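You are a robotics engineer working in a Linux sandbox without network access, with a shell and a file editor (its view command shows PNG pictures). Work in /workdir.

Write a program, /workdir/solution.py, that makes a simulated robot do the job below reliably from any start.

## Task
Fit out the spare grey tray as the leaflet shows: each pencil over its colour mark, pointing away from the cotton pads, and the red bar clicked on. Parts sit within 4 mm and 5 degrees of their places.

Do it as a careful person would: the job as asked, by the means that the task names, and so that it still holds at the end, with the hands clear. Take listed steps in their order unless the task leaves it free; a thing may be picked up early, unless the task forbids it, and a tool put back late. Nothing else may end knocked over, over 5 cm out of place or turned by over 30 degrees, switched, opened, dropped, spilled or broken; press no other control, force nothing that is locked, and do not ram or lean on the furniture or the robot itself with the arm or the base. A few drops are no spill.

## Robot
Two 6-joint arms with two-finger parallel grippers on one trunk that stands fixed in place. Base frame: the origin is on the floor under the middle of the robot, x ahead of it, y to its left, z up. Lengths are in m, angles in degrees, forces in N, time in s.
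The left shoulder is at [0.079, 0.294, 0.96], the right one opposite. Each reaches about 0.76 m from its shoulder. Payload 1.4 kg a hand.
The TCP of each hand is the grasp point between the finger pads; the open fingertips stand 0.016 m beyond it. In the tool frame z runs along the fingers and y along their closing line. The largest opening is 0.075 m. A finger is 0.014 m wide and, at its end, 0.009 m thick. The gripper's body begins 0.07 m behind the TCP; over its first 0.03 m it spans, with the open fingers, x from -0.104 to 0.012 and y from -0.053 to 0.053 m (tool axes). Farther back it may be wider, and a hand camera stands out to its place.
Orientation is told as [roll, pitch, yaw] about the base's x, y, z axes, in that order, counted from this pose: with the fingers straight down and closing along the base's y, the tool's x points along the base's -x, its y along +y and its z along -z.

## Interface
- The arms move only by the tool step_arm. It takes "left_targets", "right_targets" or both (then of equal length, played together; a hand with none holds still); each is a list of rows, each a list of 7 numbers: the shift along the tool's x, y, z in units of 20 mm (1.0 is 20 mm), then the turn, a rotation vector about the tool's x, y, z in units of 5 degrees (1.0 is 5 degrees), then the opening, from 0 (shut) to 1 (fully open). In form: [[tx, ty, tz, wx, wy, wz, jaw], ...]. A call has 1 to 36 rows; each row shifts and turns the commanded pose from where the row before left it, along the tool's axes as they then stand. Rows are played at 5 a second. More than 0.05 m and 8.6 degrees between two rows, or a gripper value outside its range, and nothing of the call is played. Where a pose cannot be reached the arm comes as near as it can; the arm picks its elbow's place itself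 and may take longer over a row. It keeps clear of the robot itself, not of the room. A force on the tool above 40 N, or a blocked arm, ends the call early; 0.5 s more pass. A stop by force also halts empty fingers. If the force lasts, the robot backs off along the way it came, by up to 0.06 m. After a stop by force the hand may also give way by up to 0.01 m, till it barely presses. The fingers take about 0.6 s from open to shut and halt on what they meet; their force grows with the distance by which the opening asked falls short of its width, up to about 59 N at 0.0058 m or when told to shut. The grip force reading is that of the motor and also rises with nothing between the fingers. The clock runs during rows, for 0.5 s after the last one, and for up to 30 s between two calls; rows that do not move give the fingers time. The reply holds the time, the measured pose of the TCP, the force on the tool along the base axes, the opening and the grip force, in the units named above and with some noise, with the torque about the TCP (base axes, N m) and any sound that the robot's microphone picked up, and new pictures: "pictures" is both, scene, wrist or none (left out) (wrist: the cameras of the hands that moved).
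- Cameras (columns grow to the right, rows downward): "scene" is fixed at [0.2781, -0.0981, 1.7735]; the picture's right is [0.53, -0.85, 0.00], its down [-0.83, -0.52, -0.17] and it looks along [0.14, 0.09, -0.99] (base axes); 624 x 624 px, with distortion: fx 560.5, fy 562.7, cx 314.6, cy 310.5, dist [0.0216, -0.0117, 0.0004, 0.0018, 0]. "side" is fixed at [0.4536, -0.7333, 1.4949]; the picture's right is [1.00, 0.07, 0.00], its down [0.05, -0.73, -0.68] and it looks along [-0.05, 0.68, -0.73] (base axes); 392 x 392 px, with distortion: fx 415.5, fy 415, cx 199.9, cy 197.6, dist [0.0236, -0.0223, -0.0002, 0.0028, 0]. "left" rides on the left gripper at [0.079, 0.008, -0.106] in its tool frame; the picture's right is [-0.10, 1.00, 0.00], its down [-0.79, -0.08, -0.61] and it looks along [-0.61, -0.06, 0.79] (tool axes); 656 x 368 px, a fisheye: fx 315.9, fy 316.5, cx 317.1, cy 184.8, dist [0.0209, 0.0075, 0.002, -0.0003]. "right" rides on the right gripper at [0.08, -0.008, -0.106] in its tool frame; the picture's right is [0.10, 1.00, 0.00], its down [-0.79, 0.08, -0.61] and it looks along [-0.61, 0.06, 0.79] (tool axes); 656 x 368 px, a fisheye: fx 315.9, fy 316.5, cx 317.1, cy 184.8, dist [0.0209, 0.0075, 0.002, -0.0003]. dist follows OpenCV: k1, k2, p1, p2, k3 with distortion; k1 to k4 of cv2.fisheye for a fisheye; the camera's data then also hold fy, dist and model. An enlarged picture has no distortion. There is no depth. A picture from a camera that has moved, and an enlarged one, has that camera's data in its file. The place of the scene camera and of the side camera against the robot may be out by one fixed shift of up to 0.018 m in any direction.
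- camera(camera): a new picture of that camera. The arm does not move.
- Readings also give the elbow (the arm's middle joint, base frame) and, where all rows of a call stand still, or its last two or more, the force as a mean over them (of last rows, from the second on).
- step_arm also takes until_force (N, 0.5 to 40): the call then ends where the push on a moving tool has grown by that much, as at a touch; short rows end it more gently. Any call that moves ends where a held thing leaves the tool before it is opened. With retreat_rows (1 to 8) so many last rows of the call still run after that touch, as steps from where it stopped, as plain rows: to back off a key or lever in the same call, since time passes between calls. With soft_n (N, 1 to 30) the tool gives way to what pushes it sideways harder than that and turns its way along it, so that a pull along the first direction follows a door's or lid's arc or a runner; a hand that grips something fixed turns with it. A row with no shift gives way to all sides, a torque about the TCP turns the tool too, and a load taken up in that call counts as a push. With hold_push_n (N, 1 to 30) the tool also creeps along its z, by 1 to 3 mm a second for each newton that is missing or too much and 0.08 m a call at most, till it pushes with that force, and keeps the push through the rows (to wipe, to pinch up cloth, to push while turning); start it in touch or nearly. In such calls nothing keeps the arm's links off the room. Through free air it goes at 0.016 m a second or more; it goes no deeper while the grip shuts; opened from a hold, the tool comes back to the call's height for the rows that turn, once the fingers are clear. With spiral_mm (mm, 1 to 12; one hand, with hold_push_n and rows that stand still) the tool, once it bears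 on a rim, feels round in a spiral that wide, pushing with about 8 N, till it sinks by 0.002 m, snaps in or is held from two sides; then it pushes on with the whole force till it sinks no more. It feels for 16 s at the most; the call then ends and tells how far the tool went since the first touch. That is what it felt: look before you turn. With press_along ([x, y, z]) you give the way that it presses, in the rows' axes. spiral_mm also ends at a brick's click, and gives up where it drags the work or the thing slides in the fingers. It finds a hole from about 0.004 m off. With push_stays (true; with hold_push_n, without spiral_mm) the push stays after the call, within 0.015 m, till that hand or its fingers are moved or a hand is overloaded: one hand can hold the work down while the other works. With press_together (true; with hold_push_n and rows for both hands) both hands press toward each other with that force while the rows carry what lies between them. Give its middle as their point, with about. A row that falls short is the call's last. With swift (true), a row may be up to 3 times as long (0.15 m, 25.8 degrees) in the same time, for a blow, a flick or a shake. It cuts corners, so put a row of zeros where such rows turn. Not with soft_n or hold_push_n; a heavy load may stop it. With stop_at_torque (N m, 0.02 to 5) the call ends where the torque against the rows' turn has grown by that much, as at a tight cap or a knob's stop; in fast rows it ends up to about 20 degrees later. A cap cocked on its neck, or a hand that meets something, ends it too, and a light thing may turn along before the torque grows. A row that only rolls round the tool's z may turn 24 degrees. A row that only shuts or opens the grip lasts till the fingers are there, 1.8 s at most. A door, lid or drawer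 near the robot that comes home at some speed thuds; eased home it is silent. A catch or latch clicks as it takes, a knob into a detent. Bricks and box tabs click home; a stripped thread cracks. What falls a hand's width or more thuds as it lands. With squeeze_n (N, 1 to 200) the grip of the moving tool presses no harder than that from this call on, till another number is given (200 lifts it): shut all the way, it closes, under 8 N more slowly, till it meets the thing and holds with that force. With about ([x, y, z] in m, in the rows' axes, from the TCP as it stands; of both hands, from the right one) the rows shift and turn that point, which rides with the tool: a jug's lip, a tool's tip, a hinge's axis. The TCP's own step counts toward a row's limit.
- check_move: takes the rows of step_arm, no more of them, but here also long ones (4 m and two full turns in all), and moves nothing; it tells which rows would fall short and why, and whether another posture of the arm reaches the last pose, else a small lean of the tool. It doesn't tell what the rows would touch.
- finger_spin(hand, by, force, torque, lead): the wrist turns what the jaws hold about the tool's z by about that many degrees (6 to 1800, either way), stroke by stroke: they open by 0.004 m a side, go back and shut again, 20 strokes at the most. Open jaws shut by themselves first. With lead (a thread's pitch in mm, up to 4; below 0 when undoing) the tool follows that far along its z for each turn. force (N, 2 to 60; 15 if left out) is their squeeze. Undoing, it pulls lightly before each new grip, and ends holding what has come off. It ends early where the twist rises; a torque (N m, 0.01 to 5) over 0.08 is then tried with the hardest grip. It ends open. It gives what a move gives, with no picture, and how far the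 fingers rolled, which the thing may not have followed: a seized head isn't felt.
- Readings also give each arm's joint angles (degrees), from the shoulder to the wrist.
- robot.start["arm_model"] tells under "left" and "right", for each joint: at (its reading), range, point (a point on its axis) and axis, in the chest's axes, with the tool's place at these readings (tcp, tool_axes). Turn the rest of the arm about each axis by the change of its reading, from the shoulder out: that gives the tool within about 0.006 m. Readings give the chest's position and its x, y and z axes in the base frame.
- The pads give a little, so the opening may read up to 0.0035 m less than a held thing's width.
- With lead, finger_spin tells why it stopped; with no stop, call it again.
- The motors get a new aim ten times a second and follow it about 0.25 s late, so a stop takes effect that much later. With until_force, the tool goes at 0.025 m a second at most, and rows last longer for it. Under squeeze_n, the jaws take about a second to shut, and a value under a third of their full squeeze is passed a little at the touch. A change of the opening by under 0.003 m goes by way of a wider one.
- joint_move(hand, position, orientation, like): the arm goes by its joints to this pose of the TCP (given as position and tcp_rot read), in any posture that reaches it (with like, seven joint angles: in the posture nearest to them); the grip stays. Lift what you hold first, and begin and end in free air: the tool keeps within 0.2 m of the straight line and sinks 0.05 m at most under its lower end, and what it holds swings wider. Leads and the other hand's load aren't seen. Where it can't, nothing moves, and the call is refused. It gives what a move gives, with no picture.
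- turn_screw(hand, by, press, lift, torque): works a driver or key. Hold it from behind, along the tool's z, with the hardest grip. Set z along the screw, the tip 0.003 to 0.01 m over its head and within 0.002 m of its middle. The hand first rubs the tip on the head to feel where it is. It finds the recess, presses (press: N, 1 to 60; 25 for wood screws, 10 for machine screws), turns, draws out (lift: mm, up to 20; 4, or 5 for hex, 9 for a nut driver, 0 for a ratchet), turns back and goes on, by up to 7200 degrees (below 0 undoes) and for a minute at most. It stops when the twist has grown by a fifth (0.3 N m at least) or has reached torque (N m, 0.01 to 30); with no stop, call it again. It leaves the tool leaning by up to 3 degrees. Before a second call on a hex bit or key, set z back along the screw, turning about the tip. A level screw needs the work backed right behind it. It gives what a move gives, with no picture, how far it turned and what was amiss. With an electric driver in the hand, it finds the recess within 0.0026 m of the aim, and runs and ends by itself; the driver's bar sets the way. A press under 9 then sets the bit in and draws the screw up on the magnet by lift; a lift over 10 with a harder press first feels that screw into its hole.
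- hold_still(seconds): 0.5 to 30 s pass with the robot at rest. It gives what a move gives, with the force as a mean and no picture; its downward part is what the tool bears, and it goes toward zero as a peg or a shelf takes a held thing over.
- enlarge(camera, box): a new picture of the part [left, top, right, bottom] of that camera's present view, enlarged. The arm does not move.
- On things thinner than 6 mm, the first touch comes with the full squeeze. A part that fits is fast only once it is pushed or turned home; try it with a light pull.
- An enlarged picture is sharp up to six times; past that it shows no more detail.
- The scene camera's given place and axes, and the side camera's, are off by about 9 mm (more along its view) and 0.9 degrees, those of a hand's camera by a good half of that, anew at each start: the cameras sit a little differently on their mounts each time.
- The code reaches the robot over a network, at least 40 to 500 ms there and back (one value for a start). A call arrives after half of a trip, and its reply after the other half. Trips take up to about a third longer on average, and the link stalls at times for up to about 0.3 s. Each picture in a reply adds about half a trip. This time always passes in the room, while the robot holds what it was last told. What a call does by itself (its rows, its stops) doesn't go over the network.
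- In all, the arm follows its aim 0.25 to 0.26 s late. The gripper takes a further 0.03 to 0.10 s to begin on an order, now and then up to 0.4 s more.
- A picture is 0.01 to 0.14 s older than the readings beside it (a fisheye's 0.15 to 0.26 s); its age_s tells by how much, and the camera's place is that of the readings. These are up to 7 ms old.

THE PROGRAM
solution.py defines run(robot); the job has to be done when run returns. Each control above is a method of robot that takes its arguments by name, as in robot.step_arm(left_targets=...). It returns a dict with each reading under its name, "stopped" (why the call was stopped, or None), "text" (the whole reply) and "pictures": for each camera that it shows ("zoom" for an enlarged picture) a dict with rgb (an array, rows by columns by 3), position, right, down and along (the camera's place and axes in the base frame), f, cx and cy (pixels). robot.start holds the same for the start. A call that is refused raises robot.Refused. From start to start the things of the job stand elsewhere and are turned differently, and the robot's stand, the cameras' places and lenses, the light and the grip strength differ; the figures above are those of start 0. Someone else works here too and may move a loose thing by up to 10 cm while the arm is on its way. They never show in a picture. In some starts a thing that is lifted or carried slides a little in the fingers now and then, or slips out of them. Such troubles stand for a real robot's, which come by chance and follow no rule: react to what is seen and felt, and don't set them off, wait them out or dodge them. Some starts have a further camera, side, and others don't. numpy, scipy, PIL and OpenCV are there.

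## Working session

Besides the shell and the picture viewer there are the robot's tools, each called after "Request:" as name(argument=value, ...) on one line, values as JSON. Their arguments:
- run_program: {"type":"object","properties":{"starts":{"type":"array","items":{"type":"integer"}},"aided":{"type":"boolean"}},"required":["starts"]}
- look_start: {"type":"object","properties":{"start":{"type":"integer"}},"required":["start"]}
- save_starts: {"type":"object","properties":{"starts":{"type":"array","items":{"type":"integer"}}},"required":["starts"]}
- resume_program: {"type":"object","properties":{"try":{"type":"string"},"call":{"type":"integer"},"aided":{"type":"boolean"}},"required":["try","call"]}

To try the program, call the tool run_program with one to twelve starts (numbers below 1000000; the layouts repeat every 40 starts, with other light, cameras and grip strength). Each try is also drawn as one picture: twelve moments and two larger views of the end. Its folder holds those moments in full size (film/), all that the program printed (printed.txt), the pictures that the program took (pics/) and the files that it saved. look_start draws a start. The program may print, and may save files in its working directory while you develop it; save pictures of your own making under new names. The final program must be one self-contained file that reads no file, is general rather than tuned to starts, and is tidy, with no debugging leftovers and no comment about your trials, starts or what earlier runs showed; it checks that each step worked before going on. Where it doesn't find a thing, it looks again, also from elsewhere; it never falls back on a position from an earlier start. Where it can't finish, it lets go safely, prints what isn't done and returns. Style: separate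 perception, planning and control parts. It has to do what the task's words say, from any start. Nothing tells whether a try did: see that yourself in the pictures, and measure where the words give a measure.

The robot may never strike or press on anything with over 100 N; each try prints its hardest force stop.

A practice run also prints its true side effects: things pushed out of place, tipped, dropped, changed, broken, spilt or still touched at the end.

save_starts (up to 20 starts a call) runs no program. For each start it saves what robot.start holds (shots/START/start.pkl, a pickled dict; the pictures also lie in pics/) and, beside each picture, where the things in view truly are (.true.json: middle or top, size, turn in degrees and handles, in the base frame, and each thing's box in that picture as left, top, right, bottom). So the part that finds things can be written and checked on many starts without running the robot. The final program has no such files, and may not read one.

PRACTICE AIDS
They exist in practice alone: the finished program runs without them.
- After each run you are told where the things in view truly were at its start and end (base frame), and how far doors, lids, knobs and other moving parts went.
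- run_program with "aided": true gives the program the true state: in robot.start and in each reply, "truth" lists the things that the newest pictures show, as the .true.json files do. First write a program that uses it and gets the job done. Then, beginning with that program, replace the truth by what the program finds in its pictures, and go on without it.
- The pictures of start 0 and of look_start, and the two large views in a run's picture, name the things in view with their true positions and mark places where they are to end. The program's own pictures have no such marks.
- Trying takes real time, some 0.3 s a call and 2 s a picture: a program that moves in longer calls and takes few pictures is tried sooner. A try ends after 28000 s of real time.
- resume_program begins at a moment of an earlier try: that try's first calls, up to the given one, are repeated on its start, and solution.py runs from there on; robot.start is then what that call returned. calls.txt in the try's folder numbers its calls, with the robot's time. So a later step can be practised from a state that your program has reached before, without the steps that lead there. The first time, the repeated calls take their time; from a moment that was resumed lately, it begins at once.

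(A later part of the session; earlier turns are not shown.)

View /workdir/v/a.png

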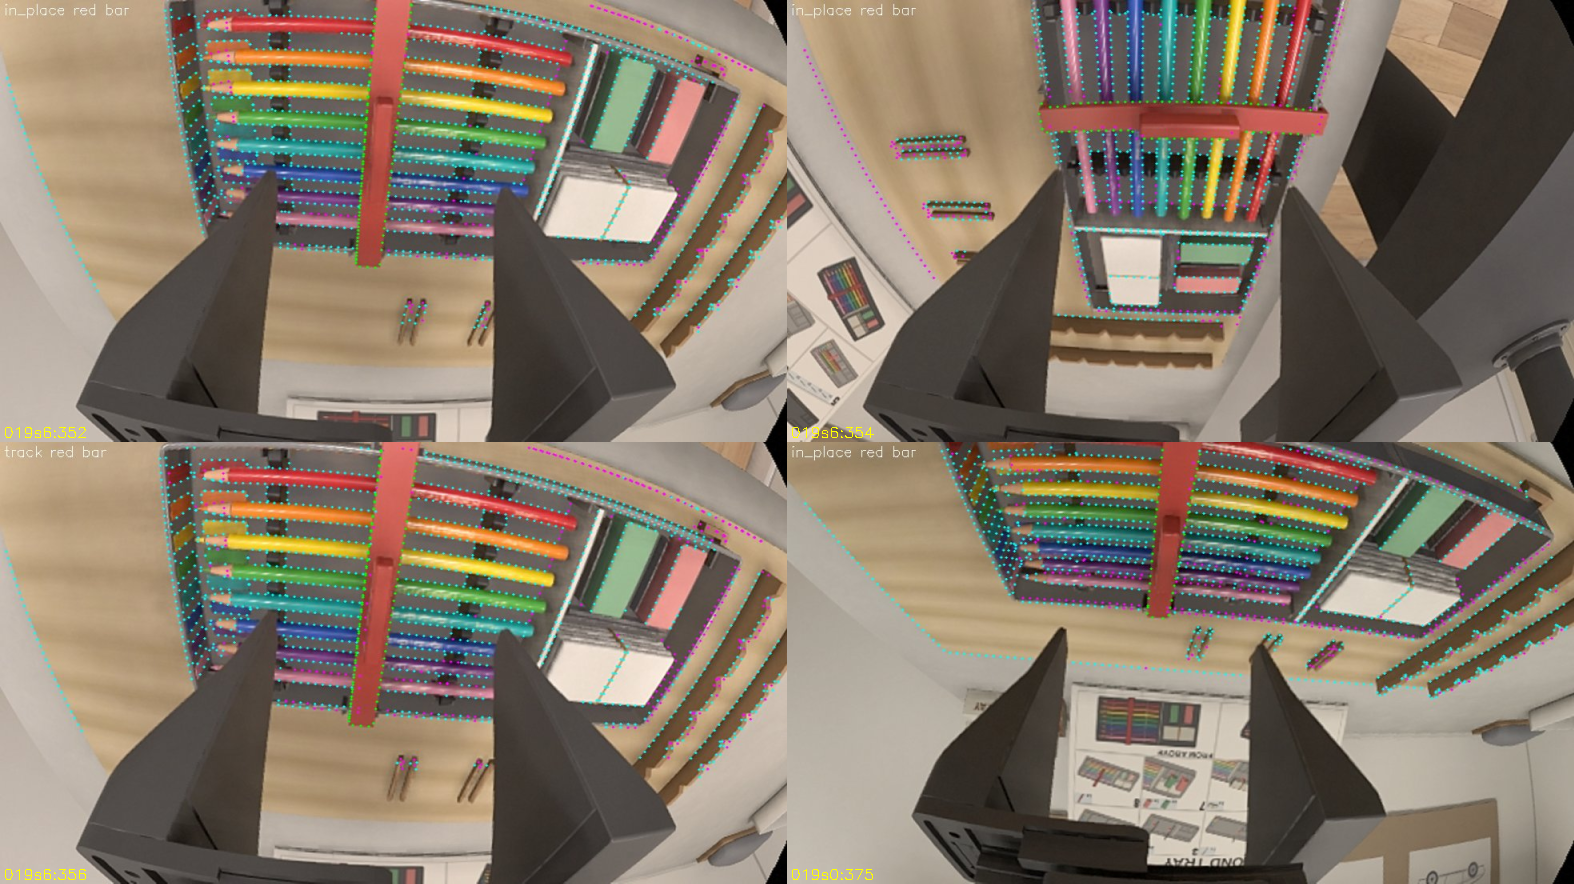

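```bash
cd /workdir && cat dev/lib.py dev/plib.py dev/t24.py dev/t28.py; cat dev/t34.py | head -20
```

```text
import glob,pickle,json,os,sys
from PIL import Image
_src=''.join(open(f).read()+'\n\n' for f in sorted(glob.glob('/workdir/src/*.py')))
open('/tmp/_all.py','w').write(_src)
exec(compile(_src,'/tmp/_all.py','exec'))
np.set_printoptions(precision=2,suppress=True,linewidth=170)
def save(name,im): Image.fromarray(np.ascontiguousarray(im)).save('/workdir/v/'+name+'.png')
def start(s):
    d=pickle.load(open(f'/workdir/shots/{s}/start.pkl','rb'))
    t={}
    for f in glob.glob(f'/workdir/shots/{s}/pics/*.true.json'):
        for x in json.load(open(f))['things']: t[(x['name'],tuple(x['centre']))]=x
    return d,list(t.values())
def tray_xy(things):
    for x in things:
        if x['name']=='tray divider': return np.array(x['centre'][:2])*1000-[175,120]
def tile(ims,n):
    h=max(i.shape[0] for i in ims);w=max(i.shape[1] for i in ims)
    ims=[np.pad(i,((0,h-i.shape[0]),(0,w-i.shape[1]),(0,0))) for i in ims]
    while len(ims)%n: ims.append(np.zeros_like(ims[0]))
    return np.vstack([np.hstack(ims[i:i+n]) for i in range(0,len(ims),n)])
def planeview(v,o,eu,ev,ur,vr,s,grid=10,gain=1.0):
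    """rectify on plane o+u*eu+v*ev; u to the right, v upward"""
    us=np.arange(ur[0],ur[1],1/s); vs=np.arange(vr[1],vr[0],-1/s)
    P=np.array(o,float)+us[None,:,None]*np.array(eu)+vs[:,None,None]*np.array(ev)
    px=v.project(P).astype(np.float32)
    im=cv2.remap(v.rgb,px[...,0],px[...,1],cv2.INTER_CUBIC)
    im=np.clip(im*gain,0,255).astype(np.uint8)
    if grid:
        for u in np.arange(np.ceil(ur[0]/grid)*grid,ur[1],grid):
            c=int(round((u-ur[0])*s)); im[::6,min(c,im.shape[1]-1)]=(0,255,255); cv2.putText(im,'%g'%u,(c+1,10),0,.35,(255,255,255),1)
        for w in np.arange(np.ceil(vr[0]/grid)*grid,vr[1],grid):
            r=int(round((vr[1]-w)*s)); im[min(r,im.shape[0]-1),::6]=(0,255,255); cv2.putText(im,'%g'%w,(0,r-1),0,.35,(255,255,255),1)
    return im
import time
def show(view,fits,scale=1,gamma=.8,cam=False):
    im=np.clip((view.rgb/255.)**gamma*255,0,255).astype(np.uint8)
    im=cv2.resize(im,None,fx=scale,fy=scale,interpolation=cv2.INTER_CUBIC)
    for f in fits:
        P=np.eye(4) if hasattr(f,'fit') else f.pose
        f=getattr(f,'fit',f); k=0
        for o in getattr(f,'outlines',[]):
            m=f.matched[k:k+len(o.points)];k+=len(o.points)
            if o.view is view:
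                for p,ok in zip(view.project(carry(P,o.points)),m):
                    q=((p+.5)*scale-.5)*16
                    cv2.circle(im,(int(q[0]),int(q[1])),16,(0,255,0) if ok else (255,0,255),-1,cv2.LINE_AA,4)
    return im
RACK=['yellow','purple','turquoise','red','pink','green','orange','blue']
def rack_solids():
    return sum([placed(pencil_solids(c),shift(x,RACK_Y,RACK_Z)@turn(Z_AXIS,90 if c in('turquoise','orange') else -90)) for c,x in zip(RACK,RACK_X)],[])
NAMES={'carmine':'red','tangerine':'orange','lemon':'yellow','leaf':'green','turquoise':'turquoise','cobalt':'blue','plum':'purple','blush':'pink'}
def tname(t):
    n=t['name']
    if 'studio' in n: return NAMES[n.split()[0]]
    return {'tray divider':'divider','pencil rest':'rest','banded cotton pad bundle':'pads','pink block eraser':'pink eraser','green block eraser':'green eraser','clip bar':'bar'}.get(n)
def tpose(t,O):
    n=tname(t)
    return shift(*(np.array(t['centre'])*1000-O))@turn(Z_AXIS,t['yaw']+(0 if n=='pads' or n in COLOURS else 90))
def tsolids(n):
    if n in COLOURS: return pencil_solids(n)
    return {'divider':lambda:block((132.6,3,26),n),'rest':rest_solids,'bar':bar_solids,'pads':pads_solids}.get(n,lambda:block((56,24,15),n))()
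def scene_set(run):
    st,log=pickle.load(open(f'/workdir/runs/{run}/log.pkl','rb'))
    r=[x[-1] for x in log if x[0] in('scene','full')][0]
    Z=[x[-1]['pictures']['zoom'] for x in log if x[0]=='sz' or x[1]=='scene' and x[0]!='full']
    return r['pictures']['scene'],Z,r['truth']
RUNS=['009_start7','009_start2','009_start10','009_start17','008_start3','008_start8','005_start5','005_start14']
exec(open('/workdir/dev/lib.py').read())
def desc(W,p,g):
    h=g.hold; tip=carry(h,(0,0,16)); sg=1 if h[0,0]>0 else -1
    return '%s off%+d lean%+d'%(g.hand[0],tip[0]*sg,-np.degrees(np.arcsin(h[0,2]))*sg)
def setup(s):
    d,T=start(s); O=np.r_[tray_xy(T),748]; W=World(); M={}
    for h in('left','right'):
        K=Kinematics(d,h); M[h]=HandModel(K,shift(79,8,-106),K.solve(tool_reading(d,h))); M[h].begin(shift(*O))
    rests=[t for t in T if tname(t)=='rest']
    for p in W.parts:
        if p.kind=='pencil': p.pose=shift(RACK_X[RACK.index(p.material)],RACK_Y,RACK_Z)@turn(Z_AXIS,90 if p.material in('turquoise','orange') else -90); continue
        t=rests.pop() if p.material=='rest' else [t for t in T if tname(t)==p.material][0]
        p.pose=W.resting(p,tpose(t,O)@turn(X_AXIS,90 if t['tilt']>60 else 0))
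    return W,M,O
exec(open('/workdir/dev/plib.py').read())
for s in map(int,sys.argv[1:]):
    W,M,O=setup(s)
    print('start',s,O[:2])
    for p in W.parts:
        txt=''
        for leg in range(3):
            t0=time.time(); P=Planner(W,M,p); k=P.plan()
            if k is None: txt+=' NO PLAN'; break
            o=P.onward(k.grasp); roll=step_of(inverse(p.pose)@k.tool@inverse(k.grasp.hold))[3]
            txt+=' | %.1f %s roll%+d open%d'%(k.cost,desc(W,p,k.grasp),roll,k.opening-k.grasp.width)
            if isinstance(o,Handover):
                txt+=' HANDOVER %s at %s'%(desc(W,p,o.grasp),step_of(o.place).round()); o=P.onward(o.grasp)
            txt+=(' -> %s'%(step_of(inverse(p.goal)@o.place)[:4].round() if p.kind=='pencil' else (o.place-p.goal)[2,3].round(1)) if o.final else ' STOP %s'%step_of(o.place)[[0,1,5]].round())+' %.1fs'%(time.time()-t0)
            if o.final: break
            p.pose=o.place
        p.pose=p.goal
        print('  %-18s'%p.name,txt,flush=True)
exec(open('/workdir/dev/rlib.py').read())
R=load(sys.argv[1]); K,out=lags(R)
for i,h,P,q0,q1 in out:
    if h!=sys.argv[2]: continue
    if P is None: print(i,'anchor'); continue
    print('%3d n%2d'%(i,len(P)-1),'lag',P[-1]-q1,'moved',(q1-q0)[1:4],'laststep',(P[-1]-P[-2])[1:4],'load',K[h].loads(q1)[1:4],'%.1f'%R[i][2]['time_s'])
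exec(open('/workdir/dev/rlib.py').read())
for run in sys.argv[1:]:
    R=load(run); K,out=lags(R)
    for hand in K:
        L=[];T=[]
        for i,h,P,q0,q1 in out:
            if h!=hand or P is None: continue
            x=R[i][2]; t=K[h].forward(q1); J=np.kron(np.eye(2),t[:3,:3])@K[h].jacobian(q1)
            J=J*np.r_[[1e-3/math.radians(1)]*3,1,1,1][:,None]
            T.append(J.T@np.r_[x[h+'_wrist_force'],x[h+'_wrist_torque']]); L.append(P[-1]-q1)
        L=np.array(L);T=np.array(T)
        print(run,hand,len(L),'Nm/deg',np.array([np.polyfit(L[:,j],T[:,j],1)[0] for j in range(6)]),'corr',np.array([np.corrcoef(L[:,j],T[:,j])[0,1] for j in range(6)]))
```

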